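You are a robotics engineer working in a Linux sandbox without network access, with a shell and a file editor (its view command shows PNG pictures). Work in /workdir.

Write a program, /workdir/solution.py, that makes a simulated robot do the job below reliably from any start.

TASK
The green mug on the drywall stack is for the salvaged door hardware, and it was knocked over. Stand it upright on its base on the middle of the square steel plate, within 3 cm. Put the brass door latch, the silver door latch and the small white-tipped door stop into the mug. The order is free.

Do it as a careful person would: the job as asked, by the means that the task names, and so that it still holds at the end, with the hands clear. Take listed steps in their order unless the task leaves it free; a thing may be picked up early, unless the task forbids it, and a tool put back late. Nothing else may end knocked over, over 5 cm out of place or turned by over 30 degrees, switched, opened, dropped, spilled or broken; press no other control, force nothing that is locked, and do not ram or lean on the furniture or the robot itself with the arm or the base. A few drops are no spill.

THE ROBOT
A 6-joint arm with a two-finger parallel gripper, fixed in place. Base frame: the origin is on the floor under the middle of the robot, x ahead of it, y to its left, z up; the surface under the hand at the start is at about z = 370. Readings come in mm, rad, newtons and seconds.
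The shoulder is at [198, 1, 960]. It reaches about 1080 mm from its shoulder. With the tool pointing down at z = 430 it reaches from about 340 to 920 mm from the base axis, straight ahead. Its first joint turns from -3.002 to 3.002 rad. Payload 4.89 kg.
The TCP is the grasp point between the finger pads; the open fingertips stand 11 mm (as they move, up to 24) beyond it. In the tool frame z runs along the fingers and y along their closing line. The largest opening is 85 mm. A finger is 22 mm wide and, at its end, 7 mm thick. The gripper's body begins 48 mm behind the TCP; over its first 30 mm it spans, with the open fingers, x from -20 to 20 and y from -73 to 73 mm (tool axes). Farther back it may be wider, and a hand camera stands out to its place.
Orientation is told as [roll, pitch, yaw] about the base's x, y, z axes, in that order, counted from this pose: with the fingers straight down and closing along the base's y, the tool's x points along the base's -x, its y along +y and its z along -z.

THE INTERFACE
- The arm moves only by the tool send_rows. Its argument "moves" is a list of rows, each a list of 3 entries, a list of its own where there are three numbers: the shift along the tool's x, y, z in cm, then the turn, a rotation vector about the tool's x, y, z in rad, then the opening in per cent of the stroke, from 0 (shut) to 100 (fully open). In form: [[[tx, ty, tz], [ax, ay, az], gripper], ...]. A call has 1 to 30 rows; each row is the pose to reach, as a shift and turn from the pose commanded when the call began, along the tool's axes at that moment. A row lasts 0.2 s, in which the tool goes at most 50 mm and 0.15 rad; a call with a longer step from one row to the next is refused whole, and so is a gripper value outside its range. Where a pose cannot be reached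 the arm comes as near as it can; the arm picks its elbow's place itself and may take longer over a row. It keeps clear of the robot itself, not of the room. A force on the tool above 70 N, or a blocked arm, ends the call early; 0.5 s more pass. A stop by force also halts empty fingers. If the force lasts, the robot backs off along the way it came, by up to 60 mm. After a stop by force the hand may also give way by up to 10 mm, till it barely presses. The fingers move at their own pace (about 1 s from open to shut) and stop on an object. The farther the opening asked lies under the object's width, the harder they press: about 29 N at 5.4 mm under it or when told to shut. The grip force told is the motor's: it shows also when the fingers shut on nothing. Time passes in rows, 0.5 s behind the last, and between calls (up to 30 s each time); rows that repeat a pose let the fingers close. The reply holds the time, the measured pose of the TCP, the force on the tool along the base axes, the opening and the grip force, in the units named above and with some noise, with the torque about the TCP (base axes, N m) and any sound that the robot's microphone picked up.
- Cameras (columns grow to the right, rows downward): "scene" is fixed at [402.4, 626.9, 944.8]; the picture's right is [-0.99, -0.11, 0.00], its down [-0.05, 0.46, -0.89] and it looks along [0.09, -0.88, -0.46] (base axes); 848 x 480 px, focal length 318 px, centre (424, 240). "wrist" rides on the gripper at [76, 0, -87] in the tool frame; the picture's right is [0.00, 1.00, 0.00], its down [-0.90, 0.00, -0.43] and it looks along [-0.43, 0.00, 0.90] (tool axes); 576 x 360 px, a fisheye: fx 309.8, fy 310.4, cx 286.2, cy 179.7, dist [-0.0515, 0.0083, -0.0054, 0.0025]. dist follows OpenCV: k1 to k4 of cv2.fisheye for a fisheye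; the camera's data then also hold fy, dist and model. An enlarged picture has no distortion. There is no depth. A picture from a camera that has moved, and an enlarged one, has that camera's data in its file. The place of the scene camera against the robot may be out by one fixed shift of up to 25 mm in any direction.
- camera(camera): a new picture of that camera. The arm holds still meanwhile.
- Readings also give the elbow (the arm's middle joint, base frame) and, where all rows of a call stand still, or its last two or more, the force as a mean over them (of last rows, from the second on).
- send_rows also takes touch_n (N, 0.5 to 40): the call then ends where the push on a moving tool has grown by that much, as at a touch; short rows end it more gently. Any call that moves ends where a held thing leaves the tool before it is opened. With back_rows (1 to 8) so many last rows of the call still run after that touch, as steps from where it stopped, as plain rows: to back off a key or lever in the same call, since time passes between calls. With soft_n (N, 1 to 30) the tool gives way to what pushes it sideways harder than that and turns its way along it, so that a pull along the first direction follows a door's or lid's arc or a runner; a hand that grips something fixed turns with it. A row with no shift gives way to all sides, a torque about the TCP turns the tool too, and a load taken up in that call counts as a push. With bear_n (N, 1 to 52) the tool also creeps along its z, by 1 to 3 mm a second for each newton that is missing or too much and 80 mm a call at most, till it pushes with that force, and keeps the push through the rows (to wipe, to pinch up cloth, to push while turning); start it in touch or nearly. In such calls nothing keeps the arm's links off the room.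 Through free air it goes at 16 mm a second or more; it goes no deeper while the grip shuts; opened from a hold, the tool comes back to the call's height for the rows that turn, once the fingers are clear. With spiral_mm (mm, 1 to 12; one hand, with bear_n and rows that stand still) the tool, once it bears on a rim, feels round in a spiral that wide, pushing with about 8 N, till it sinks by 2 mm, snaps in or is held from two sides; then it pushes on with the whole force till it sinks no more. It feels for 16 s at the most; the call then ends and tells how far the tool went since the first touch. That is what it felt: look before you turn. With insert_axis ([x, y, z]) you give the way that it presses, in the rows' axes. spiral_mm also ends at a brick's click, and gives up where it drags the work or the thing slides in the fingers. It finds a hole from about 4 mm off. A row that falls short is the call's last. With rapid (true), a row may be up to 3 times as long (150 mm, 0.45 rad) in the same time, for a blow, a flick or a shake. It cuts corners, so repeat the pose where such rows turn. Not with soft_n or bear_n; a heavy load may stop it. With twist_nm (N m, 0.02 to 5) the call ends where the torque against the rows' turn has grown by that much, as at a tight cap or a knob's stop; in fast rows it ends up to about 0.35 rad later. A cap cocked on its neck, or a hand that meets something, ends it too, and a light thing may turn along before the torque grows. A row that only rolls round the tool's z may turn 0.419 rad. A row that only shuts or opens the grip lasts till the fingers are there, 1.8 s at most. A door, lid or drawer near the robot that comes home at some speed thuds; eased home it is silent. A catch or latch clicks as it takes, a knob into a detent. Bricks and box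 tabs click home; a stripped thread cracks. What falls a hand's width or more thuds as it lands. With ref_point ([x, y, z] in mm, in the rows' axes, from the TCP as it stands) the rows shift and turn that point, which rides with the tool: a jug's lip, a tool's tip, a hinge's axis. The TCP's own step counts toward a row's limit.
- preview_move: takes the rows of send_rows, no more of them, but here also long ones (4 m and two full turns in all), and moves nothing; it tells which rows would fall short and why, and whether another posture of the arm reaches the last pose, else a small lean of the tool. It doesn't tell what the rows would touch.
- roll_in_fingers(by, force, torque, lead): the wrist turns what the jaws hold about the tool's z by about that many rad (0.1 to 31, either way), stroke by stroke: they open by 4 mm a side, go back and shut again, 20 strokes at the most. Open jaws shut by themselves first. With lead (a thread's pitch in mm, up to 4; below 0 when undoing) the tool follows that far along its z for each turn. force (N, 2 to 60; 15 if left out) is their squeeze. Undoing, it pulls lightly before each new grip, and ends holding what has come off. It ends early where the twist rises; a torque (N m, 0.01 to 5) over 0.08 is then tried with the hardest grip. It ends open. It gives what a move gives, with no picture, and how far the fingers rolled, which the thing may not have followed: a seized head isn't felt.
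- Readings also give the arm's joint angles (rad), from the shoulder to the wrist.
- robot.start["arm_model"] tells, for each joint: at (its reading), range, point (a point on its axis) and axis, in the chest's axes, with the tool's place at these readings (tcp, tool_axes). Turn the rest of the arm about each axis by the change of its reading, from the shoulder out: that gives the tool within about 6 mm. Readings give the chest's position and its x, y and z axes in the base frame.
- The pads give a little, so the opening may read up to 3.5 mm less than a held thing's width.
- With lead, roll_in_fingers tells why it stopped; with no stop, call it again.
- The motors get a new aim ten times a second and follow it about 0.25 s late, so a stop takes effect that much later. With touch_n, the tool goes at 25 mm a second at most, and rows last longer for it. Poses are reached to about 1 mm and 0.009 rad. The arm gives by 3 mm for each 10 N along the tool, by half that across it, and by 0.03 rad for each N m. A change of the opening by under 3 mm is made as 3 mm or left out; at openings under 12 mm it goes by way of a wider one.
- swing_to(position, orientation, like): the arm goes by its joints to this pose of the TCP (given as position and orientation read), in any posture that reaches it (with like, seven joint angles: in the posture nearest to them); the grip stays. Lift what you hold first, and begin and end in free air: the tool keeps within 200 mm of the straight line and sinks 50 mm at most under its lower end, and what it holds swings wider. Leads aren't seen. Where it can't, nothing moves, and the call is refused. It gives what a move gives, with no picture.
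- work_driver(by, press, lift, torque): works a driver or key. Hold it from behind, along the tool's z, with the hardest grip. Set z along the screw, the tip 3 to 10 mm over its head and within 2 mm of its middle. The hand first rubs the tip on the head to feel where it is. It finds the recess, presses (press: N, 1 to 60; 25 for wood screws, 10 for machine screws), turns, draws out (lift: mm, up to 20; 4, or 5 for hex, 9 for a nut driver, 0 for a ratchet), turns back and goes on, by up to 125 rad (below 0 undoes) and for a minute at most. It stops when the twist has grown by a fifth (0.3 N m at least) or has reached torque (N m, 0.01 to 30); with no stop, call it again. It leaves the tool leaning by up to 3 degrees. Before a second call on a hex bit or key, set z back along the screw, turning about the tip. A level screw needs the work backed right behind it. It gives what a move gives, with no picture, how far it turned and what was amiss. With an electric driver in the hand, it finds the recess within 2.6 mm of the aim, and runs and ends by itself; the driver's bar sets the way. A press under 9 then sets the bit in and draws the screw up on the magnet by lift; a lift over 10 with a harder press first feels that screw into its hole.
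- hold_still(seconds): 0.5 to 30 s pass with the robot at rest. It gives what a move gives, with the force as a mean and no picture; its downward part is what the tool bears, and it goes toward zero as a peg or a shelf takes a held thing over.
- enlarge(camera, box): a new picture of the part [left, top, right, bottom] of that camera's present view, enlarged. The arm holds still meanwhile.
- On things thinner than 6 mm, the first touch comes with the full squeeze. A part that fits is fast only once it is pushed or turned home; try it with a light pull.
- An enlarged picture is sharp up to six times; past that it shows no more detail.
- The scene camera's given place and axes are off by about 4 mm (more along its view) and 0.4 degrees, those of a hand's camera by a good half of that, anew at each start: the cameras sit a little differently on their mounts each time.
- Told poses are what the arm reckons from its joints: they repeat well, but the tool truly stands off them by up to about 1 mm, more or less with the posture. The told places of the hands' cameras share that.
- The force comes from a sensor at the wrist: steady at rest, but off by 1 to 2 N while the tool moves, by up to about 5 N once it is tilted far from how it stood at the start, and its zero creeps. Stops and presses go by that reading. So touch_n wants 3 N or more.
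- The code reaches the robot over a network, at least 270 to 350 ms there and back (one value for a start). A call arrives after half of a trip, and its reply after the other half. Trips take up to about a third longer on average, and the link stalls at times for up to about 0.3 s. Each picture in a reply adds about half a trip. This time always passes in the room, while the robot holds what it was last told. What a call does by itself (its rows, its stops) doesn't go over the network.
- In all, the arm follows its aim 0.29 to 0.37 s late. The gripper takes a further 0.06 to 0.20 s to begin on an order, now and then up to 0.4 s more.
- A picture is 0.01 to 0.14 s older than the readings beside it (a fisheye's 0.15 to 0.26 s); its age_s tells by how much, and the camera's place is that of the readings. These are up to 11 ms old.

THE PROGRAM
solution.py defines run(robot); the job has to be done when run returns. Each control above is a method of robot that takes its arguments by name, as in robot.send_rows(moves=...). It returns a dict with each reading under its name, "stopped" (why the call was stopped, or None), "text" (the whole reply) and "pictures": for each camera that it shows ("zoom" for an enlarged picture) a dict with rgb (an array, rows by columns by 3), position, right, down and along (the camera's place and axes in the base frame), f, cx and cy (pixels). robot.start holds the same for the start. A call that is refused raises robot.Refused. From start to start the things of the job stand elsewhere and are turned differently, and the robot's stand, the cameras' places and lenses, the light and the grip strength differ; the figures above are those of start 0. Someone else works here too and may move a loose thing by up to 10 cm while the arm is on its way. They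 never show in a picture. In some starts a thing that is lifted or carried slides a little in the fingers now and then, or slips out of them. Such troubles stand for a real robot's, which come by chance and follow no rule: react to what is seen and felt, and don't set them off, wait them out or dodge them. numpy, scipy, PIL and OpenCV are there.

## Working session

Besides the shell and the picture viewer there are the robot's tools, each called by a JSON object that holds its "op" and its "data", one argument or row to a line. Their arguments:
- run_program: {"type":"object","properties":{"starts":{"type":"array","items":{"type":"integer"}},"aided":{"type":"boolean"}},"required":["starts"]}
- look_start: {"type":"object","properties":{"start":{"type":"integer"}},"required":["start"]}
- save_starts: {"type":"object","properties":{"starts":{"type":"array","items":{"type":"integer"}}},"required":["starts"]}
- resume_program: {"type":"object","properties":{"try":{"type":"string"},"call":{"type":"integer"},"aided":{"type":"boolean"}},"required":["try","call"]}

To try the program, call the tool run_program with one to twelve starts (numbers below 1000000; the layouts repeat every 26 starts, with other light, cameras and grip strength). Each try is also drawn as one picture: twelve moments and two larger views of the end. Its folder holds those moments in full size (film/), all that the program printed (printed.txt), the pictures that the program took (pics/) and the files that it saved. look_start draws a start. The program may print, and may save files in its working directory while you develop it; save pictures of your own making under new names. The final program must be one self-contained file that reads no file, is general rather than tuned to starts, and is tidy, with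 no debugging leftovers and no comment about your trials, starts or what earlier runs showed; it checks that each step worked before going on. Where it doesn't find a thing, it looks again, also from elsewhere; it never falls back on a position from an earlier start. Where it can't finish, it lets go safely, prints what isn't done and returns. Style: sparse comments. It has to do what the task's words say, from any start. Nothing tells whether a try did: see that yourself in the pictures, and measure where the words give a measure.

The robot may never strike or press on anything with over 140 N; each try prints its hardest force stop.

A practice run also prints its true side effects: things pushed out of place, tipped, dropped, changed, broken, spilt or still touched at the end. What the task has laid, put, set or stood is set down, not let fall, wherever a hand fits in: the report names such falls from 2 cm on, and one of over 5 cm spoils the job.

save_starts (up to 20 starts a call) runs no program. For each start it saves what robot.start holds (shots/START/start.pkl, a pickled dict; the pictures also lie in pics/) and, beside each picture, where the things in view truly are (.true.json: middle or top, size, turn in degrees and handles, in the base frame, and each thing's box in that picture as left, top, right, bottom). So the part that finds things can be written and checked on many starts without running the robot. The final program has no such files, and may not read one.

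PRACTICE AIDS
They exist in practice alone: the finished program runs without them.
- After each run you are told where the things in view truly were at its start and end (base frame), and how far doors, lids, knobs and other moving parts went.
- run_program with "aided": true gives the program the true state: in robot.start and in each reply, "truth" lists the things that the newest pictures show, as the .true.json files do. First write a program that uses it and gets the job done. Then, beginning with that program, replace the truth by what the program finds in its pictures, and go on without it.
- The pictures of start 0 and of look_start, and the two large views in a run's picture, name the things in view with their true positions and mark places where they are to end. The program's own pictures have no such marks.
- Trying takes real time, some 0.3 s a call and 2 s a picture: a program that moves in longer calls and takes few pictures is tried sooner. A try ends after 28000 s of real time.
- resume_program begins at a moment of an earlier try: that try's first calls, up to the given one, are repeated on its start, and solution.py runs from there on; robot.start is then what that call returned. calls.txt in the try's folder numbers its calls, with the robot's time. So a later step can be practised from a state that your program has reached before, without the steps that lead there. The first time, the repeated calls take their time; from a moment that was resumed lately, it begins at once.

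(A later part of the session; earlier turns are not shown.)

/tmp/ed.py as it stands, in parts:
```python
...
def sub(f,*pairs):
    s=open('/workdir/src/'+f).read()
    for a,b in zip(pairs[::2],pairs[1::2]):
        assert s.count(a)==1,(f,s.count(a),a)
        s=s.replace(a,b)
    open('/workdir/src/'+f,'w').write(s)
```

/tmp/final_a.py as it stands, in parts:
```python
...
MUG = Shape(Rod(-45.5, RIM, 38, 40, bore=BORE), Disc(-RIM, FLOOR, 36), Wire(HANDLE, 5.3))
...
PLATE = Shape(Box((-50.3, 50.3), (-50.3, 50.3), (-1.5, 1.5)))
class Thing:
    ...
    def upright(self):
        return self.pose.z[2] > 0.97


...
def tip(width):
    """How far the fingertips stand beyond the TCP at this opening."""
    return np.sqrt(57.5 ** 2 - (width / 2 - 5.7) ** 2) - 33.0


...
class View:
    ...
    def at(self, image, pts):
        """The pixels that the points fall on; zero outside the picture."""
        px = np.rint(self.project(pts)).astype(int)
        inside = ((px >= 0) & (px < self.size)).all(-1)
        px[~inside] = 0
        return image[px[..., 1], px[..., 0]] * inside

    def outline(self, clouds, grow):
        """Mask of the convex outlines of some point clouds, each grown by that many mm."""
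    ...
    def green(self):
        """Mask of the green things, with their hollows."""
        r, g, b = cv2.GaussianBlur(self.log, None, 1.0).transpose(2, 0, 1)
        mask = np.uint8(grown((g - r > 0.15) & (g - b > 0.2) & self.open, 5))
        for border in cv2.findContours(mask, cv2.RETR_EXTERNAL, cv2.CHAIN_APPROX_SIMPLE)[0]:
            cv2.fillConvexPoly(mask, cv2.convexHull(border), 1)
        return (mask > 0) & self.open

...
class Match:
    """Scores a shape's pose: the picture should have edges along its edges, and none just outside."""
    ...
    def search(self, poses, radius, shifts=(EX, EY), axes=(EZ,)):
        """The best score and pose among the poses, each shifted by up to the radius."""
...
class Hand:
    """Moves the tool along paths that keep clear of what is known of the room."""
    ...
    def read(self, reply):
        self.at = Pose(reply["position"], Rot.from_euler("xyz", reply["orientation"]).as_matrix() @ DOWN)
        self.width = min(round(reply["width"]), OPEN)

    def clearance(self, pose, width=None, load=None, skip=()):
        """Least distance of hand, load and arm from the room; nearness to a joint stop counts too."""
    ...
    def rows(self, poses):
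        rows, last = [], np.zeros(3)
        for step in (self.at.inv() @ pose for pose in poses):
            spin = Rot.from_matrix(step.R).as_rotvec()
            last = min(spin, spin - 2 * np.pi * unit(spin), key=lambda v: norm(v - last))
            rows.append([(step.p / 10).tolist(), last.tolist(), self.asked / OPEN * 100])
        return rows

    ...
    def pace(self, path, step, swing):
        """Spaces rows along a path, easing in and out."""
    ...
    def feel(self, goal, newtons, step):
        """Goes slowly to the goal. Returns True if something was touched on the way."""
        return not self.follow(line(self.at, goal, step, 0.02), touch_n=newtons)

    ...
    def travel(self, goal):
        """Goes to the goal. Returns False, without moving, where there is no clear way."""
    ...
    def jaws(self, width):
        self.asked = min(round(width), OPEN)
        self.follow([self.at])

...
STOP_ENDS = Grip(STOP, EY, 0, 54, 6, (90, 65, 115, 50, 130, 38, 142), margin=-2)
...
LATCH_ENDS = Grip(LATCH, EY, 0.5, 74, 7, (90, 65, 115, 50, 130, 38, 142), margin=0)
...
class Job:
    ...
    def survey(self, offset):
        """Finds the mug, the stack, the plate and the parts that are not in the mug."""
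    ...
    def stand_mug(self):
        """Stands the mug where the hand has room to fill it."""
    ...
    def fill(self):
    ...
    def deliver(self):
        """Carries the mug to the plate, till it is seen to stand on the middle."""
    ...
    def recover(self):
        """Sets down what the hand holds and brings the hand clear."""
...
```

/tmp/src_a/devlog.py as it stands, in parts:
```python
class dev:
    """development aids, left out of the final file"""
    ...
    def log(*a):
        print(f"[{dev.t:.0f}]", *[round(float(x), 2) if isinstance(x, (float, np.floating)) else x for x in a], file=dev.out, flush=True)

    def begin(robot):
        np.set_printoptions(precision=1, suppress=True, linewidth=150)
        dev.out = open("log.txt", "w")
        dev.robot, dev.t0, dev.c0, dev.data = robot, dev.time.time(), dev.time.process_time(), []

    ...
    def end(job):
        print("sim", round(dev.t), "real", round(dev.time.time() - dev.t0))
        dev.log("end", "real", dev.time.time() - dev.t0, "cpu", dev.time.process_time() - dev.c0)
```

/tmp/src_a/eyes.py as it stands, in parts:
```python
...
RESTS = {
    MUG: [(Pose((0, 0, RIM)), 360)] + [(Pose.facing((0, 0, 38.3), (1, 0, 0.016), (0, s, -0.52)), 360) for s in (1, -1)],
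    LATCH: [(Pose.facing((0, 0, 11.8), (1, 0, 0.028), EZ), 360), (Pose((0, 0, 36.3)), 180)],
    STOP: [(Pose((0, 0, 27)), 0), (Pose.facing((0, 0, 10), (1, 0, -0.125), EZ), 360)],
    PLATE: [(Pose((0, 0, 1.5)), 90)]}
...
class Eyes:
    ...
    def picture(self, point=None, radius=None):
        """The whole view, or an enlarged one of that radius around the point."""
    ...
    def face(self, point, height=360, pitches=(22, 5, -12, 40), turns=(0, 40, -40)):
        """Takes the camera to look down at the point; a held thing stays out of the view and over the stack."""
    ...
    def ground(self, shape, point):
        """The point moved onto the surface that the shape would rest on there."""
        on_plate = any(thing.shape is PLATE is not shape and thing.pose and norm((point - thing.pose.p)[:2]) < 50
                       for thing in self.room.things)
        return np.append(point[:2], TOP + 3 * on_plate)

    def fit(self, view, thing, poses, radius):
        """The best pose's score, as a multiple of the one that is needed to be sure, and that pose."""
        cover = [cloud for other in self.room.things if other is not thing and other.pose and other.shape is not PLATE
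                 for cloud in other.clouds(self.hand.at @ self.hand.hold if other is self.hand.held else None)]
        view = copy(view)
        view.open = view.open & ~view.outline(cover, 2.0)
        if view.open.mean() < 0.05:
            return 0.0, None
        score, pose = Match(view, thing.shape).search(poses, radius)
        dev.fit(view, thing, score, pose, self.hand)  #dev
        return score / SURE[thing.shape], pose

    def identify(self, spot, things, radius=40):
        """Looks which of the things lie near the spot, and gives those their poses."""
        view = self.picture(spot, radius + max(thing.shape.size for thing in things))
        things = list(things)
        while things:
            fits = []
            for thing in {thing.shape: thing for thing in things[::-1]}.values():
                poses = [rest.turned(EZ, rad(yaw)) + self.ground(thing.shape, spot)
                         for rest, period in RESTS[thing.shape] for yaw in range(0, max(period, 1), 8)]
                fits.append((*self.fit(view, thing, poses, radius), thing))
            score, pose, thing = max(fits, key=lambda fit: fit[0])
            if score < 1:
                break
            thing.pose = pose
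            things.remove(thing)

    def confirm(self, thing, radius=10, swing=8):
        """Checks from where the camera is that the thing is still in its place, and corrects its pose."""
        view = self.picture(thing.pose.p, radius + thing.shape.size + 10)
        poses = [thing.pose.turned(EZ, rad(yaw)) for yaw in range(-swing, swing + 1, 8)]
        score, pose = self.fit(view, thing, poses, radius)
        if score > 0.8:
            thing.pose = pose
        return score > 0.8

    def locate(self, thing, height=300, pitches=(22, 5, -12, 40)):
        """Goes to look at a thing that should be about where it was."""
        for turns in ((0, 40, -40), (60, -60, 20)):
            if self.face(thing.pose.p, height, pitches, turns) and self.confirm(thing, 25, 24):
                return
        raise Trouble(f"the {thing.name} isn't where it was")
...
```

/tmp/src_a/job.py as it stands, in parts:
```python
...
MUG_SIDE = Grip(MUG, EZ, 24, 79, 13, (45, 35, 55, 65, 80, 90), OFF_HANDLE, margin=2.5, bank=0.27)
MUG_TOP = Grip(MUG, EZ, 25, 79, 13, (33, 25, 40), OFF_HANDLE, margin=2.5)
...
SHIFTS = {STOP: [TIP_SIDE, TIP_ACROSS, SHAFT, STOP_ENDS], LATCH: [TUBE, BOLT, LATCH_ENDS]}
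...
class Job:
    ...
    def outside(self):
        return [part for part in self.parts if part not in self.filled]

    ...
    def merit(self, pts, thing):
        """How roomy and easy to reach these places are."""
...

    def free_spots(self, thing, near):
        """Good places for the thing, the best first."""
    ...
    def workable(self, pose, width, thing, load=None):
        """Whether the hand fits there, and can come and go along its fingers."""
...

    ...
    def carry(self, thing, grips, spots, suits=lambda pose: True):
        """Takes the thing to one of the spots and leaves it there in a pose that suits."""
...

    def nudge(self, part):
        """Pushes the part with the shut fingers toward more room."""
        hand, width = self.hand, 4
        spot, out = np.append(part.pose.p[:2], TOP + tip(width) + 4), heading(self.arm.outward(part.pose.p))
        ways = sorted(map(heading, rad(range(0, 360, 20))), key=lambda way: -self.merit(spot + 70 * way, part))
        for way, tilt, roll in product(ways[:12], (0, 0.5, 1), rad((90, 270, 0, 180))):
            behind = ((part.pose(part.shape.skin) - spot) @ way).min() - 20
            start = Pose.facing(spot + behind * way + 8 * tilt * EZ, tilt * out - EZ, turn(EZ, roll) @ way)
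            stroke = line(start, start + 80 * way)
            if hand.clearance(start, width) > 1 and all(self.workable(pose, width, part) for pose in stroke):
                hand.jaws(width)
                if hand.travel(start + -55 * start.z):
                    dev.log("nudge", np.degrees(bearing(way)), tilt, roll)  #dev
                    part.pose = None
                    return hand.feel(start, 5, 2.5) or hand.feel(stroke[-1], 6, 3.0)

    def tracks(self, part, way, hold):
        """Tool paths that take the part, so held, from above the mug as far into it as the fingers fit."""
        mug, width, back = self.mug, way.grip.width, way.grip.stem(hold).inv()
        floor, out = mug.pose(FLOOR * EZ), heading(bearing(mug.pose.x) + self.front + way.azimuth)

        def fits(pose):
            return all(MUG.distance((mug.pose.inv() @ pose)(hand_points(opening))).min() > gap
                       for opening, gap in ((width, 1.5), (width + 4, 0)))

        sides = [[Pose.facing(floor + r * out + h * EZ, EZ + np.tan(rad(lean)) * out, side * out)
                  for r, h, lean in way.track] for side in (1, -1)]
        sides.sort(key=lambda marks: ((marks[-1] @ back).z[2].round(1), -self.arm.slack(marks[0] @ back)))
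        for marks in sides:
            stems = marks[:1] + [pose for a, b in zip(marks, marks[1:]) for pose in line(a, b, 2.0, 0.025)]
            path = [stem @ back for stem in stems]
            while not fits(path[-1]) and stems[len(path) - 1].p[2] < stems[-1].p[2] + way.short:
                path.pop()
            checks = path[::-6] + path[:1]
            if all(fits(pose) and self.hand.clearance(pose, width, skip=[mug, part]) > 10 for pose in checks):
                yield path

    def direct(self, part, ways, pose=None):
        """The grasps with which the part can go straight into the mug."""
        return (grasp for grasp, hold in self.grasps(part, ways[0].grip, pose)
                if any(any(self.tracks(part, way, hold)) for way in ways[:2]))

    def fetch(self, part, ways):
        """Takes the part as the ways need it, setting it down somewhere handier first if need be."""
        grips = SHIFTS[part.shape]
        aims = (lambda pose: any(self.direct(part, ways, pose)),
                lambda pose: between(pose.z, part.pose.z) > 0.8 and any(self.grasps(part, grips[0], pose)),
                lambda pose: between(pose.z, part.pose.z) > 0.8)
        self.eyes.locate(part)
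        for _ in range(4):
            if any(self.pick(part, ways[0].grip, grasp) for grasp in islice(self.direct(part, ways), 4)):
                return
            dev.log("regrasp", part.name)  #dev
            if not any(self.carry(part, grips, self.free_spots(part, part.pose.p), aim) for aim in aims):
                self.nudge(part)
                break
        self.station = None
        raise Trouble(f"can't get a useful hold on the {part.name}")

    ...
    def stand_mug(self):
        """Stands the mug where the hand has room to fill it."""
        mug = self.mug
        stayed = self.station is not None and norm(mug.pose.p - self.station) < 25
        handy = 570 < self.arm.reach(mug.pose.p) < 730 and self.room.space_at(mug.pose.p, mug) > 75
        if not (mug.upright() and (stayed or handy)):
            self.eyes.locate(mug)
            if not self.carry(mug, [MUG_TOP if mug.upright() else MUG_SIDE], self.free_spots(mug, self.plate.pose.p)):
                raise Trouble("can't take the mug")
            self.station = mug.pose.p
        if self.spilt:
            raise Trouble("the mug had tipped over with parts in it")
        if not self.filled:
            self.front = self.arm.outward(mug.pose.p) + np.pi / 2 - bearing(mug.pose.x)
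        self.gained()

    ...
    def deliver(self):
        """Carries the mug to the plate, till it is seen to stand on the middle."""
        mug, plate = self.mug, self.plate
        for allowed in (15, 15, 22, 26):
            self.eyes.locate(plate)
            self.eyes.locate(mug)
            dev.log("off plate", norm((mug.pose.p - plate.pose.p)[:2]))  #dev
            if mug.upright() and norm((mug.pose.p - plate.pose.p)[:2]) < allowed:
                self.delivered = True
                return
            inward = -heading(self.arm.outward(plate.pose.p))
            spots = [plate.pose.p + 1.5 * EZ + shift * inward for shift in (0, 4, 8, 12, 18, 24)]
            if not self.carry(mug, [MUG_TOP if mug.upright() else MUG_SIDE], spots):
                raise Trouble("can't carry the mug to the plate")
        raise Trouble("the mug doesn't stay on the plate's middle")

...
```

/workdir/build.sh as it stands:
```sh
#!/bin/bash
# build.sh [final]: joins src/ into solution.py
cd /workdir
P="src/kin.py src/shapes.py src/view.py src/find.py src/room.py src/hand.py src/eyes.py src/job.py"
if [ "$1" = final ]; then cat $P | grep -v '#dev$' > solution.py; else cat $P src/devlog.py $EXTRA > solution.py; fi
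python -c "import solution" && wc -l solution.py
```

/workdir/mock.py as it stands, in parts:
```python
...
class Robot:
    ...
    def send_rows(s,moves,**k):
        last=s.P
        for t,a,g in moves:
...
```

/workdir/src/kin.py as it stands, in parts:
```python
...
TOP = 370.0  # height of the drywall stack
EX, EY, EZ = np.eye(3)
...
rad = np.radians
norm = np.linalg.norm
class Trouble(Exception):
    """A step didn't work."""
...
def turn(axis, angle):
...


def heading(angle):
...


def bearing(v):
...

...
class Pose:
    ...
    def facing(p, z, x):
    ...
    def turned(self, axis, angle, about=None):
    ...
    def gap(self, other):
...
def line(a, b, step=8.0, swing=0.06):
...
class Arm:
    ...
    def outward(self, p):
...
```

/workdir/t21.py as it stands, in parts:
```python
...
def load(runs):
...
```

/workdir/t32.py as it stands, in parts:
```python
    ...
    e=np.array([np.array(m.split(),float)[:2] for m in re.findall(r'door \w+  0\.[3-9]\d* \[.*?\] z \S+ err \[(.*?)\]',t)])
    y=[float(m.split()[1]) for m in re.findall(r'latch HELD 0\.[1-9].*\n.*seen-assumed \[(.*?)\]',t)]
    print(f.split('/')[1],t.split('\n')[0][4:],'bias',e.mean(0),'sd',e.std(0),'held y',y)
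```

View /workdir/pics/g.jpg

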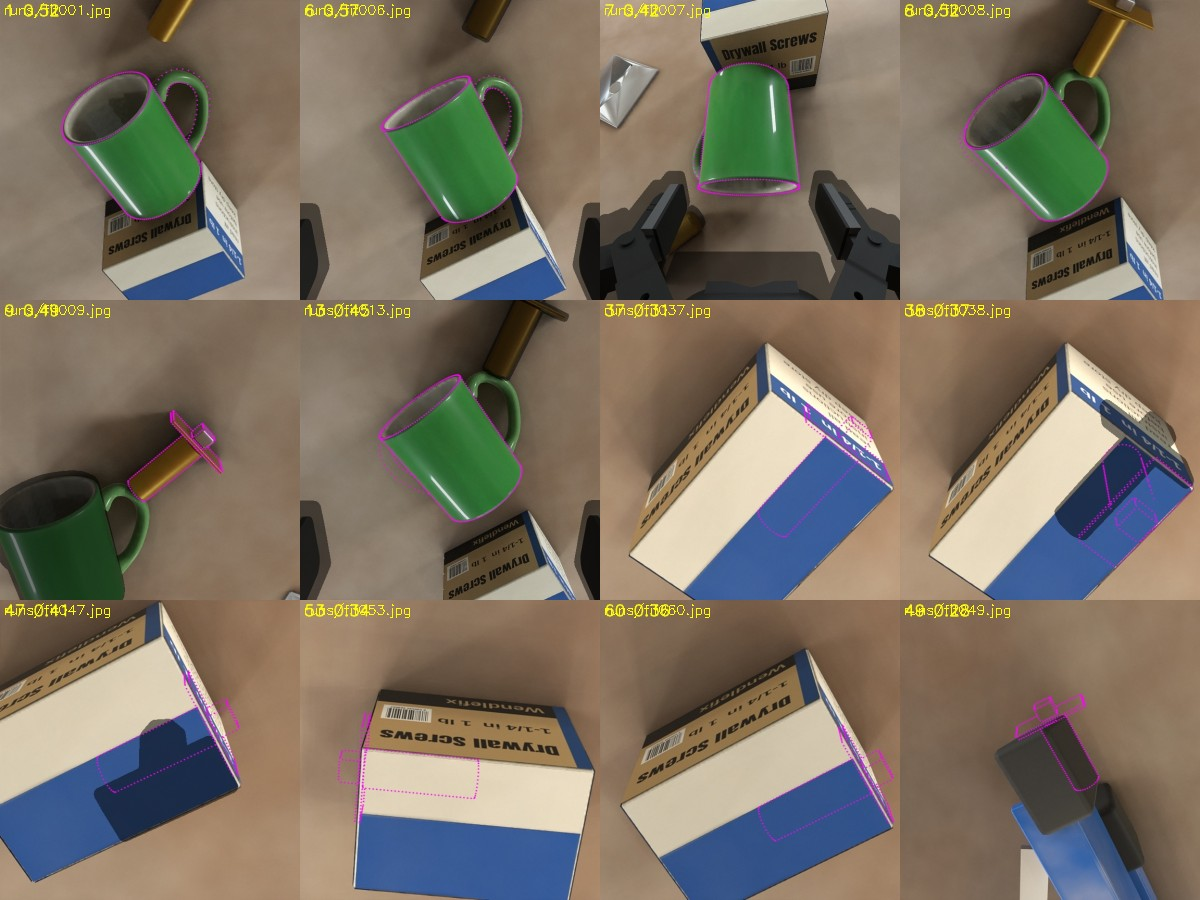

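```bash
cd /workdir; grep -v "preview" runs/027_start110/log.txt | grep -n "HELD\|hold:\|azimuth\|no track\|Setback\|take\|rows\|inside" | cut -c1-200 | head -90
```

```text
10:[114] take mug 77
11:[122]   fit8 mug HELD 0.0 [ 636.2 -215.8  457.5] z 145/0 err [0.7 0.6 3.6] yaw 29.0 tilt 1
12:[122]   hold: seen-assumed [0. 0. 0.] 0.0 true-assumed [3.1 0.6 2. ] assumed tilt 0
13:[130]   rows {'touch_n': 4} off [-0.1 -0.1 11.8] 0.01 stopped in row 7: the force on the tool changed by as much as was aske [-1.2  1.3 -3.9] w 77.3
18:[165] take door stop 14
20:[195] azimuth 0.0 height 6.51 planned 7.0 tool [ 0.  0. -1.]
22:[205] inside changed 0.25 0.15 0.13 [('stop', [642.0, -198.0, 404.0], 0)]
25:[220] Setback: the door latch isn't where it was
32:[303] inside changed 0.0 0.0 0.0 [('stop', [642.0, -198.0, 404.0], 0)]
35:[326] take door latch 22
37:[346]   fit25 door latch HELD 0.69 [ 631.  -219.8  518.3] z 70/165 err [-1.   2.2  0.3] yaw 71.0 tilt 76
38:[346]   hold: seen-assumed [ 2.8 -1.7  1.9] 1.2 true-assumed [1.4 0.  2.8] assumed tilt 166
39:[346] no track 165.0
40:[346] no track -165.0
41:[346] no track 180.0
42:[346] no track 180.0
43:[346] no track 135.0
44:[346] no track -135.0
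45:[346] no track 90.0
46:[346] no track -90.0
47:[346] no track 0.0
48:[346] Setback: found no room for the door latch in the mug
49:[357]   fit26 door latch HELD 0.0 [ 348.  -551.7  421.9] z -10/89 err [1.  0.3 1.9] yaw -10.0 tilt 0
50:[357]   hold: seen-assumed [0. 0. 0.] 0.0 true-assumed [-2.1  0.4  0.3] assumed tilt 89
51:[365]   rows {'touch_n': 4} off [-0.2 -0.8  9.6] 0.01 stopped in row 9: the force on the tool changed by as much as was aske [-1.6 -0.3  0.7] w 22.1
58:[446] inside changed 0.0 0.0 0.0 [('stop', [642.0, -198.0, 404.0], 0)]
61:[469] take door latch 22
63:[489]   fit35 door latch HELD 0.59 [ 632.2 -220.2  518. ] z 69/165 err [-0.8  1.8 -0. ] yaw 65.0 tilt 76
64:[489]   hold: seen-assumed [ 3.3 -1.   1.8] 1.59 true-assumed [2.  0.3 2.3] assumed tilt 166
65:[489] no track 165.0
66:[489] no track -165.0
67:[489] no track 180.0
68:[489] no track 180.0
69:[489] no track 135.0
70:[489] no track -135.0
71:[489] no track 90.0
72:[489] no track -90.0
73:[489] no track 0.0
74:[489] Setback: found no room for the door latch in the mug
75:[500]   fit36 door latch HELD 0.0 [ 349.7 -552.6  420.8] z -10/88 err [0.7 0.4 1.8] yaw -11.0 tilt 0
76:[500]   hold: seen-assumed [0. 0. 0.] 0.0 true-assumed [-1.8  0.5  0.5] assumed tilt 88
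77:[508]   rows {'touch_n': 4} off [-0.2 -0.2  9. ] 0.01 stopped in row 9: the force on the tool changed by as much as was aske [-1.6 -0.3  0.2] w 22.1
84:[591] inside changed 0.0 0.0 0.0 [('stop', [642.0, -198.0, 404.0], 0)]
87:[614] take door latch 22
89:[634]   fit45 door latch HELD 0.69 [ 631.  -220.   517.2] z 70/165 err [-1.   2.   0.2] yaw 70.0 tilt 77
90:[634]   hold: seen-assumed [ 2.7 -1.6  2.1] 0.88 true-assumed [1.4 0.1 2.8] assumed tilt 166
91:[634] no track 165.0
92:[634] no track -165.0
93:[634] no track 180.0
94:[634] no track 180.0
95:[634] no track 135.0
96:[634] no track -135.0
97:[634] no track 90.0
98:[634] no track -90.0
99:[634] no track 0.0
100:[634] Setback: found no room for the door latch in the mug
101:[645]   fit46 door latch HELD 0.0 [ 348.3 -563.6  419.7] z -10/88 err [ 1.3 -0.6  1.7] yaw -10.0 tilt 0
102:[645]   hold: seen-assumed [0. 0. 0.] 0.0 true-assumed [-2.2 -0.4 -0.2] assumed tilt 88
103:[653]   rows {'touch_n': 4} off [-0.3  0.8  8.9] 0.01 stopped in row 10: the force on the tool changed by as much as was ask [-2.  -0.6  1.2] w 22.1
111:[735] inside changed 0.15 0.1 0.05 [('stop', [642.0, -198.0, 404.0], 0)]
114:[759] take door latch 22
116:[779]   fit56 door latch HELD 0.61 [ 633.1 -220.3  517.8] z 70/165 err [-0.9  1.7 -0.2] yaw 66.0 tilt 76
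117:[779]   hold: seen-assumed [ 2.8 -1.1  2.2] 1.53 true-assumed [1.6 0.4 2.4] assumed tilt 166
118:[797] azimuth 180.0 height 6.41 planned 6.5 tool [-0.1 -0.3 -0.9]
120:[808] inside changed 0.6 0.31 0.16 [('stop', [641.0, -198.0, 404.0], 0), ('latch', [632.0, -229.0, 415.0], 73)]
123:[830] take door latch 14
125:[848]   fit61 door latch HELD 0.37 [ 621.2 -202.7  516.9] z -39/4 err [ 0.2  0.3 -1.1] yaw -110.0 tilt 89
126:[848]   hold: seen-assumed [2.2 1.6 1.2] 4.1 true-assumed [1.2 1.3 0.6] assumed tilt 0
127:[866]   rows {'touch_n': 4} off [-0.1  0.4 14.2] 0.01 stopped in row 9: the force on the tool changed by as much as was aske [-1.9 -1.1  1.2] w 14.1
128:[866] azimuth 70.0 height 20.14 planned 6.0 tool [ 0.5 -0.5 -0.7]
130:[877] inside changed 0.75 0.62 0.44 [('stop', [644.0, -197.0, 404.0], 1), ('latch', [633.0, -225.0, 415.0], 80), ('latch', [629.0, -206.0, 432.0], 85)]
135:[903] take mug 79
136:[910]   fit66 mug HELD 0.0 [ 823.9 -336.   460.6] z 170/0 err [-0.6  1.5  0.6] yaw 29.0 tilt 1
137:[910]   hold: seen-assumed [0. 0. 0.] 0.0 true-assumed [-0.4 -1.3  1. ] assumed tilt 0
138:[918]   rows {'touch_n': 4} off [ 0.  -0.1  8.3] 0.0 stopped in row 11: the force on the tool changed by as much as was ask [-1.9 -1.2 -1.7] w 79.2
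```

```bash
cd /workdir; grep -h "hold: seen" runs/02[147]_*/log.txt | grep -v "\[0. 0. 0.\]" | sed 's/.*seen-assumed//; s/[][]/ /g; s/true-assumed//; s/assumed tilt//' | awk 'NF==8' > /tmp/holds.txt; python3 - <<'EOF'
import numpy as np
h=np.loadtxt('/tmp/holds.txt')
np.set_printoptions(precision=1,suppress=True)
for m,n in ((h[:,7]>90,'plate down'),(h[:,7]<90,'tube down')):
    x=h[m]; ok=abs(x[:,4:7]).max(1)<6
    print(n,len(x),'seen mean',x[ok,:4].mean(0),'sd',x[ok,:4].std(0),'true mean',x[ok,4:7].mean(0),x[ok,4:7].std(0),'err',(x[ok,:3]-x[ok,4:7]).mean(0),(x[ok,:3]-x[ok,4:7]).std(0))
    print(x[~ok])
EOF
grep -c "no track" runs/02[147]_*/log.txt | grep -v ":0"
```

```text
plate down 38 seen mean [-0.1  0.4  2.   1.4] sd [2.  1.6 0.9 1.4] true mean [0.3 0.2 1.2] [1.3 0.6 1.1] err [-0.4  0.2  0.7] [1.5 1.7 0.8]
[]
tube down 44 seen mean [0.1 0.6 1.8 2.1] sd [1.6 1.  2.  2.2] true mean [-0.6 -0.   0.4] [1.3 0.5 1.8] err [0.7 0.6 1.4] [1.1 1.  1. ]
[[1.9 1.7 8.8 7.6 0.5 0.8 7.3 0. ]]
runs/024_start43/log.txt:6
runs/027_start110/log.txt:27
```

```bash
cd /workdir; python3 - <<'EOF'
import glob,re,numpy as np
from collections import defaultdict
S=defaultdict(list)
for f in glob.glob('runs/02[0-7]_*/log.txt'):
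    for l in open(f):
        m=re.search(r'fit\d+ (door latch|door stop|steel plate|mug)\s+([-\d.]+) \[(.*?)\] z (-?\d+)/(\d+) ?(err \[(.*?)\])?',l)
        if m:
            e=np.linalg.norm(np.array(m[7].split(),float)) if m[7] else 99
            S[m[1],int(m[5])>45,e<9].append(float(m[2]))
for k in sorted(S): print(k,len(S[k]),np.percentile(S[k],[0,1,5,25,50,75,95,100]).round(2))
EOF
```

```text
('door latch', False, False) 15 [0.22 0.22 0.23 0.24 0.25 0.32 0.36 0.37]
('door latch', True, False) 200 [-0.05 -0.03 -0.01  0.23  0.27  0.32  0.37  0.46]
('door latch', True, np.True_) 457 [0.31 0.39 0.42 0.47 0.52 0.57 0.64 0.68]
('door stop', False, np.True_) 179 [0.46 0.47 0.48 0.53 0.55 0.58 0.61 0.65]
('door stop', True, False) 53 [0.   0.01 0.06 0.16 0.18 0.19 0.24 0.51]
('door stop', True, np.True_) 55 [0.21 0.23 0.26 0.35 0.38 0.42 0.47 0.53]
('mug', False, np.False_) 1 [0.68 0.68 0.68 0.68 0.68 0.68 0.68 0.68]
('mug', False, np.True_) 623 [0.36 0.43 0.46 0.49 0.53 0.57 0.63 0.71]
('mug', True, np.False_) 78 [0.4  0.41 0.42 0.44 0.46 0.52 0.54 0.56]
('mug', True, np.True_) 132 [0.32 0.32 0.37 0.42 0.48 0.53 0.59 0.63]
('steel plate', False, False) 3 [0.43 0.43 0.43 0.43 0.43 0.44 0.44 0.44]
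('steel plate', False, np.True_) 239 [0.44 0.53 0.63 0.67 0.69 0.72 0.77 0.8 ]
```

```bash
cd /workdir; cat > /tmp/e6.py <<'EOF'
from ed import sub
sub('eyes.py',
'''        score, pose = Match(view, thing.shape).search(poses, radius)
''',
'''        score, pose = Match(view, thing.shape).search(poses, radius)
        if thing.shape is MUG:
            body, around = (view.outline([pose(MUG.skin)], grow) for grow in (4, 45))
            score -= (view.green() & around & ~body).sum() / max(body.sum(), 1)
''',
'''        """Looks which of the things lie near the spot, and gives those their poses."""
        view = self.picture(spot, radius + max(thing.shape.size for thing in things))
        things = list(things)
        while things:
            fits = []
            for thing in {thing.shape: thing for thing in things[::-1]}.values():
                poses = [rest.turned(EZ, rad(yaw)) + self.ground(thing.shape, spot)
                         for rest, period in RESTS[thing.shape] for yaw in range(0, max(period, 1), 8)]
                fits.append((*self.fit(view, thing, poses, radius), thing))
            score, pose, thing = max(fits, key=lambda fit: fit[0])
            if score < 1:
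                break
            thing.pose = pose
            things.remove(thing)
''',
'''        """Looks which of the things lie near the spot, and gives those their poses."""
        view = self.picture(spot, radius + max(thing.shape.size for thing in things))
        things, doubtful = list(things), []
        while things:
            fits = []
            for shape, thing in {thing.shape: thing for thing in things[::-1]}.items():
                for rest, period in RESTS[shape]:
                    poses = [rest.turned(EZ, rad(yaw)) + self.ground(shape, spot) for yaw in range(0, period, 8)]
                    fits.append((*self.fit(view, thing, poses, radius), thing))
            score, pose, thing = max(fits, key=lambda fit: fit[0])
            if score < 1:
                break
            thing.pose = pose
            things.remove(thing)
            if score < 1.5 and thing.shape is not PLATE:
                doubtful.append(thing)
        for thing in doubtful:
            self.cross_check(thing)

    def cross_check(self, thing):
        """Forgets a find unless it shows in the same place from one side or the other."""
        first = thing.pose
        for side in (55, -55):
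            if self.face(first.p, turns=[side]) and self.confirm(thing, 4, 0) and thing.pose.gap(first)[0] < 8:
                return
            thing.pose = first
        dev.log("dropped find", thing.name)  #dev
        thing.pose = None
''',
'''STOP: [(Pose((0, 0, 27)), 0),''','''STOP: [(Pose((0, 0, 27)), 1),''')
sub('job.py',
'''    def nudge(self, part):
        """Pushes the part with the shut fingers toward more room."""
        hand, width = self.hand, 4
        spot, out = np.append(part.pose.p[:2], TOP + tip(width) + 4), heading(self.arm.outward(part.pose.p))
        ways = sorted(map(heading, rad(range(0, 360, 20))), key=lambda way: -self.merit(spot + 70 * way, part))
        for way, tilt, roll in product(ways[:12], (0, 0.5, 1), rad((90, 270, 0, 180))):
            behind = ((part.pose(part.shape.skin) - spot) @ way).min() - 20
            start = Pose.facing(spot + behind * way + 8 * tilt * EZ, tilt * out - EZ, turn(EZ, roll) @ way)
            stroke = line(start, start + 80 * way)
            if hand.clearance(start, width) > 1 and all(self.workable(pose, width, part) for pose in stroke):
                hand.jaws(width)
                if hand.travel(start + -55 * start.z):
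                    dev.log("nudge", np.degrees(bearing(way)), tilt, roll)  #dev
                    part.pose = None
                    return hand.feel(start, 5, 2.5) or hand.feel(stroke[-1], 6, 3.0)

    def tracks(self, part, way, hold):
        """Tool paths that take the part, so held, from above the mug as far into it as the fingers fit."""
''',
'''    def nudge(self, thing):
        """Pushes the thing with the shut fingers toward more room."""
        hand, width = self.hand, 4
        spot, out = np.append(thing.pose.p[:2], TOP + tip(width) + 4), heading(self.arm.outward(thing.pose.p))
        ways = sorted(map(heading, rad(range(0, 360, 20))), key=lambda way: -self.merit(spot + 70 * way, thing))
        for way in ways[:12]:
            behind = ((thing.pose(thing.shape.skin) - spot) @ way).min() - 20
            for lean, roll in product((0 * way, 0.5 * way, 0.5 * out, out), rad((90, 270, 0, 180))):
                start = Pose.facing(spot + behind * way + 8 * norm(lean) * EZ, lean - EZ, turn(EZ, roll) @ way)
                stroke = line(start, start + 80 * way)
                if hand.clearance(start, width) > 1 and all(self.workable(pose, width, thing) for pose in stroke):
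                    hand.jaws(width)
                    if hand.travel(start + -55 * start.z):
                        dev.log("nudge", thing.name, np.degrees(bearing(way)), lean, roll)  #dev
                        thing.pose = None
                        return hand.feel(start, 5, 2.5) or hand.feel(stroke[-1], 6, 3.0)

    def make_room(self, thing):
        """Takes away a part that lies close to the thing, or else pushes the thing itself."""
        close = [part for part in self.outside()
                 if part is not thing and part.pose and norm(part.pose.p - thing.pose.p) < 140]
        if not any(self.carry(part, SHIFTS[part.shape], self.free_spots(part, part.pose.p)) for part in close):
            self.nudge(thing)

    def carry_mug(self, spots):
        if not self.carry(self.mug, [MUG_TOP if self.mug.upright() else MUG_SIDE], spots):
            self.make_room(self.mug)
            raise Trouble("can't get a useful hold on the mug")

    def tracks(self, part, way, hold, shifts=(0, 1.5, -1.5, 3, -3)):
        """Tool paths that take the part, so held, from above the mug as far into it as the fingers fit."""
''',
'''        for marks in sides:
''','''        for shift, marks in product(shifts, sides):
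''',
'''            path = [stem @ back for stem in stems]
''','''            path = [stem @ back + shift * out for stem in stems]
''',
'''any(any(self.tracks(part, way, hold)) for way in ways[:2])''','''any(any(self.tracks(part, way, hold, [0])) for way in ways[:2])''',
'''                self.nudge(part)
''','''                self.make_room(part)
''',
'''            if not self.carry(mug, [MUG_TOP if mug.upright() else MUG_SIDE], self.free_spots(mug, self.plate.pose.p)):
                raise Trouble("can't take the mug")
''','''            self.carry_mug(self.free_spots(mug, self.plate.pose.p))
''',
'''            spots = [plate.pose.p + 1.5 * EZ + shift * inward for shift in (0, 4, 8, 12, 18, 24)]
            if not self.carry(mug, [MUG_TOP if mug.upright() else MUG_SIDE], spots):
                raise Trouble("can't carry the mug to the plate")
''','''            self.carry_mug([plate.pose.p + 1.5 * EZ + shift * inward for shift in (0, 4, 8, 12, 18, 24)])
''')
EOF
PYTHONPATH=. python3 /tmp/e6.py && ./build.sh; awk '$2>105 && $2<122' runs/027_start117/calls.txt; cat src/x2.py; grep -l "mug .*z -\?[0-9]*/8[0-9] err \[ *-\?[0-9.]* *-\?[23][0-9]\.\|mug .*z -\?[0-9]*/8[0-9] err \[ *-\?[23][0-9]\." runs/02*/log.txt
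```

```text
1425 solution.py
59 105.7 s send_rows
60 108.0 s send_rows
61 111.1 s send_rows
62 114.9 s send_rows
63 118.0 s send_rows
64 118.3 s preview_move
65 120.4 s send_rows
66 120.7 s preview_move


def run(robot):
    dev.begin(robot)
    print(robot.start["text"][:900])
    h = Hand(robot, None, None)
    r = robot.hold_still(seconds=0.6)
    print({k: r[k] for k in ("position", "orientation", "ft_force", "moment", "width", "grasp_force")})
    r = robot.camera(camera="wrist")
    print([(t["name"][:10], t["centre"], t["yaw"], t["tilt"]) for t in r["truth"]])
    robot.enlarge(camera="wrist", box=[300, 130, 530, 360])
    robot.enlarge(camera="wrist", box=[50, 130, 280, 360])
    h.asked = 85
    h.follow([h.at])
    h.move(h.at + -15 * h.at.z)
    r = robot.hold_still(seconds=0.6)
    print({k: r[k] for k in ("position", "orientation", "ft_force", "moment", "width", "grasp_force")})
runs/027_start117/log.txt
```

```bash
cd /workdir; cat > src/x3.py <<'EOF'


_run = run


def restart(robot):
    import pickle
    base = pickle.load(open("/workdir/shots/0/start.pkl", "rb")) if "arm_model" not in robot.start else robot.start
    robot.send_rows(moves=[[[0, 0, 0], [0, 0, 0], 100]] * 2)
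    now = robot.hold_still(seconds=0.5)
    pics = robot.camera(camera="wrist")["pictures"]
    robot.start.update({**now, "pictures": pics, "arm_model": base["arm_model"]})


def run(robot):
    dev.begin(robot)
    print("arm_model" in robot.start, robot.start["text"][:700])
    h = Hand(robot, None, None)
    for _ in range(2):
        r = robot.hold_still(seconds=0.5)
        print(r["time"], r["position"], r["ft_force"], r["width"])
    h.read(r)
    h.asked = 62
    for goal in (h.at, h.at + -50 * h.at.z + 10 * EZ, h.at + -50 * h.at.z + 80 * EZ):
        r = robot.send_rows(moves=h.rows(h.pace([goal], 7, .08)))
        h.read(r)
        print(goal.p, r["text"][:330])
    restart(robot)
    _run(robot)
EOF
EXTRA=src/x3.py ./build.sh
```

```text
1454 solution.py
```

{"op": "resume_program", "data": {
  "try": "027_start117",
  "call": 61,
  "aided": true
}}

```text
start 117: the program ran to its end; ended at 1112 s after 530 calls; force stops 0; side effects: none; picture: runs/028_start117/film.png
truly, at the start (base frame, mm): mug middle [781.0, -412.0, 401.0], turned 88.0 degrees; square steel cover middle [900.0, -223.0, 371.0], turned -121.0 degrees; door stop middle [642.0, -605.0, 397.0], turned 26.0 degrees; door latch middle [690.0, -334.0, 382.0], turned 123.0 degrees; door latch middle [396.0, -666.0, 382.0], turned -126.0 degrees
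truly, at the end (base frame, mm): mug middle [890.0, -211.0, 420.0], turned 129.0 degrees; square steel cover middle [900.0, -223.0, 371.0], turned -121.0 degrees; door stop middle [902.0, -204.0, 407.0], turned -68.0 degrees; door latch middle [891.0, -219.0, 434.0], turned -22.0 degrees; door latch middle [905.0, -232.0, 418.0], turned 158.0 degrees; drywall screw box middle [883.0, -450.0, 412.0], turned 90.0 degrees; drywall screw middle [1166.0, -237.0, 373.0], turned 34.0 degrees
truly, parts that move: bit case lid turns from 0 (shut) to 120 (open) degrees: -0 at the start, -0 to -0 on the way, -0 at the end
True time: 111.1
position: [739.8, -433.5, 458.5]
orientation: [-0.293, 0.764, 2.906]
ft_force: [-2.4, 0.7, 14.7]
moment: [0.16, -0.18, 0.0]
width: 48.0
grasp_force: 13.5
joint angles: [-0.937, 1.614, 0.0, 1.108, 3.156, 0.866, 2.484]
elbow: [317.0, -337.9, 941.9]
joints allow a turn about the tool's z of: [0.524, -5.411]
chest position: [-0.5, 0.2, 960.1]
chest axes: [[1.0, 0.0, 0.0004], [0.0, 1.0, -0.0002], [-0.0004, 0.0002, 1.0]]
stopped in row 8: the held thing left the tool; the commanded pose is now the measured one
112.4 [741.0, -438.0, 469.2] [-1.1, -2.9, 36.2] 17.2
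113.7 [740.7, -437.6, 469.3] [-0.2, -2.7, 36.3] 0.0
[ 740.7 -437.6  469.3] time: 117.2
position: [739.9, -437.8, 469.7]
orientation: [-0.291, 0.784, 2.904]
ft_force: [-0.5, 0.2, -0.3]
mean force: [-0.63, 0.34, -0.17]
moment: [-0.02, -0.07, -0.03]
width: 62.0
grasp_force: 0.0
joint angles: [-0.942, 1.599, 0.0, 1.124, 3.173, 0.853, 2.485]
elbow: [315.0, -339.9, 948.0]
joints allow a turn about the tool's
[ 704.5 -443.7  513.2] time: 120.3
position: [705.1, -438.1, 495.7]
orientation: [-0.292, 0.752, 2.905]
ft_force: [-0.3, 0.5, -0.4]
moment: [-0.05, -0.05, -0.07]
width: 62.0
grasp_force: 0.1
joint angles: [-0.981, 1.491, 0.0, 1.293, 3.173, 0.857, 2.428]
elbow: [300.9, -348.0, 994.1]
joints allow a turn about the tool's z of: [0.524, -5.411]
chest posi
[ 704.5 -443.7  583.2] time: 124.4
position: [704.6, -444.0, 582.7]
orientation: [-0.297, 0.778, 2.901]
ft_force: [-0.7, 0.3, -0.8]
moment: [-0.03, -0.13, -0.06]
width: 62.0
grasp_force: 0.0
joint angles: [-0.991, 1.309, 0.0, 1.436, 3.15, 0.836, 2.428]
elbow: [290.9, -340.0, 1069.9]
joints allow a turn about the tool's z of: [0.524, -5.411]
chest posi
Setback: the door stop slipped out of the fingers
Setback: the door stop slipped out of the fingers
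Setback: the mug slipped out of the fingers
sim 1110 real 1660
```

```bash
cd /workdir; grep -v "preview" runs/028_start117/log.txt | grep -n "mug\|Setback\|dropped\|survey\|nudge\|no track" | cut -c1-170 | head -48
```

```text
2:[165]   fit1 mug  0.31 [ 735.  -422.8  408.3] z -177/89 err [ -4.1 -34.7  -1.5] yaw 94.0 tilt 89
3:[165]   fit2 mug  0.48 [ 734.8 -423.1  408.3] z -176/89 err [-6.6 -1.3 -1.5] yaw 94.0 tilt 89
9:[219] survey [('mug', [735.0, -423.0, 408.0]), ('steel plate', [897.0, -225.0, 372.0]), ('door stop', [638.0, -605.0, 397.0]), ('door latch', [684.0, -330.0, 382.0]), (
10:[226]   fit8 mug  0.54 [ 735.6 -421.8  408.3] z -176/89 err [-5.8  0.  -1.5] yaw 94.0 tilt 89
11:[236]   fit9 mug  0.46 [ 739.6 -421.3  408.3] z -176/89 err [-1.8  0.5 -1.5] yaw 94.0 tilt 89
12:[244] take mug 77
13:[252]   fit10 mug HELD 0.0 [683.6 -96.6 458.5] z -84/0 err [ 2.1 -0.2  3.6] yaw 119.0 tilt 5
16:[271]   fit11 mug  0.46 [671.5 -94.5 417.5] z -85/0 err [-4.9  0.   0.5] yaw 119.0 tilt 0
17:[276]   fit12 mug  0.55 [672.3 -94.2 417.5] z -84/0 err [-4.4  0.1  0.5] yaw 119.0 tilt 0
22:[302] Setback: the door stop slipped out of the fingers
23:[339]   fit15 mug  0.48 [672.1 -95.8 417.5] z 0/0 err [-4.3 -1.3  0.5] yaw 119.0 tilt 0
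29:[388] survey [('mug', [672.0, -96.0, 418.0]), ('steel plate', [897.0, -226.0, 372.0]), ('door stop', [599.0, -290.0, 380.0]), ('door latch', [683.0, -330.0, 382.0]), (
30:[394]   fit21 mug  0.53 [672.6 -94.2 417.5] z 0/0 err [-4.2  0.1  0.5] yaw 119.0 tilt 0
37:[416] Setback: the door stop slipped out of the fingers
38:[454]   fit24 mug  0.48 [671.9 -95.8 417.5] z 0/0 err [-4.6 -1.4  0.5] yaw 119.0 tilt 0
44:[506] survey [('mug', [672.0, -96.0, 418.0]), ('steel plate', [896.0, -224.0, 372.0]), ('door stop', [608.0, -281.0, 380.0]), ('door latch', [682.0, -328.0, 382.0]), (
45:[512]   fit30 mug  0.55 [672.5 -94.4 417.5] z 0/0 err [-4.2 -0.   0.5] yaw 119.0 tilt 0
57:[580]   fit36 mug  0.46 [672.9 -94.9 417.5] z 0/0 err [-3.5 -0.4  0.5] yaw 119.0 tilt 0
59:[612]   fit37 mug  0.53 [672.2 -94.5 417.5] z 0/0 err [-4.5 -0.2  0.5] yaw 119.0 tilt 0
64:[646]   fit40 mug  0.48 [672.8 -94.7 417.5] z 0/0 err [-3.6 -0.2  0.5] yaw 119.0 tilt 0
69:[683]   fit42 mug  0.52 [669.1 -97.7 417.5] z 0/0 err [-3.9 -0.9  0.5] yaw 116.0 tilt 0
74:[717]   fit45 mug  0.44 [669.7 -97.8 417.5] z 0/0 err [-3.  -1.   0.5] yaw 116.0 tilt 0
79:[751]   fit47 mug  0.54 [669.  -97.4 417.5] z 0/0 err [-4.  -0.6  0.5] yaw 116.0 tilt 0
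82:[762]   fit49 mug  0.45 [668.  -97.5 417.5] z 0/0 err [-4.6 -0.6  0.5] yaw 116.0 tilt 0
84:[767]   fit50 mug  0.48 [669.7 -97.2 417.5] z 0/0 err [-3.  -0.3  0.5] yaw 116.0 tilt 0
85:[776] take mug 79
87:[779] Setback: the mug slipped out of the fingers
88:[822]   fit51 mug  0.51 [ 672.2 -103.7  417.5] z 0/0 err [-4.7 -1.8  0.5] yaw 135.0 tilt 0
101:[890] dropped find door latch
104:[904] dropped find door latch
115:[1014] dropped find door latch
118:[1029] dropped find door latch
120:[1045] survey [('mug', [672.0, -104.0, 418.0]), ('steel plate', [898.0, -225.0, 372.0]), ('door stop', None), ('door latch', None), ('door latch', None)] filled 3
122:[1064]   fit78 mug  0.48 [ 672.1 -102.4  417.5] z 0/0 err [-4.5 -0.3  0.5] yaw 135.0 tilt 0
124:[1069]   fit79 mug  0.43 [ 673.4 -102.4  417.5] z 0/0 err [-3.   0.1  0.5] yaw 135.0 tilt 0
125:[1078] take mug 78
126:[1085]   fit80 mug HELD 0.0 [ 896.8 -223.5  460.6] z -60/0 err [-4.4  2.   0.7] yaw 129.0 tilt 1
129:[1101]   fit81 mug  0.48 [ 897.5 -225.9  420.5] z -105/0 err [-4.7 -0.3  0.5] yaw 129.0 tilt 0
131:[1110]   fit83 mug  0.48 [ 897.4 -225.7  420.5] z -105/0 err [-4.7 -0.1  0.5] yaw 129.0 tilt 0
```

```bash
cd /workdir; head -1 runs/028_start117/log.txt; cat > src/x4.py <<'EOF'


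def run(robot):
    dev.begin(robot)
    job = Job(robot)
    stop, a, b = job.parts
    steps = [lambda: job.nudge(job.mug), lambda: job.nudge(a) and 0,
             lambda: job.carry(b, [LATCH_ENDS], job.free_spots(b, b.pose.p)) , lambda: job.nudge(stop),
             lambda: job.carry(stop, [STOP_ENDS], job.free_spots(stop, stop.pose.p)),
             lambda: job.stand_mug() or job.nudge(job.mug)]
    for i, step in enumerate(steps):
        try:
            job.survey(0)
            dev.log("STEP", i)
            dev.log("RESULT", i, step())
        except job.setbacks as setback:
            dev.log("Setback:", setback)
        job.recover()
    for attempt in range(8):
        try:
            job.survey((0, 7, -7, 12)[attempt % 4])
            job.fill()
            job.deliver()
            break
        except job.setbacks as setback:
            print("Setback:", setback)
            dev.log("Setback:", setback)
            job.recover()
    dev.end(job)
EOF
EXTRA=src/x4.py ./build.sh
```

```text
[0] lens 0.74 [ 3.9  0.  -0.5]
1454 solution.py
```

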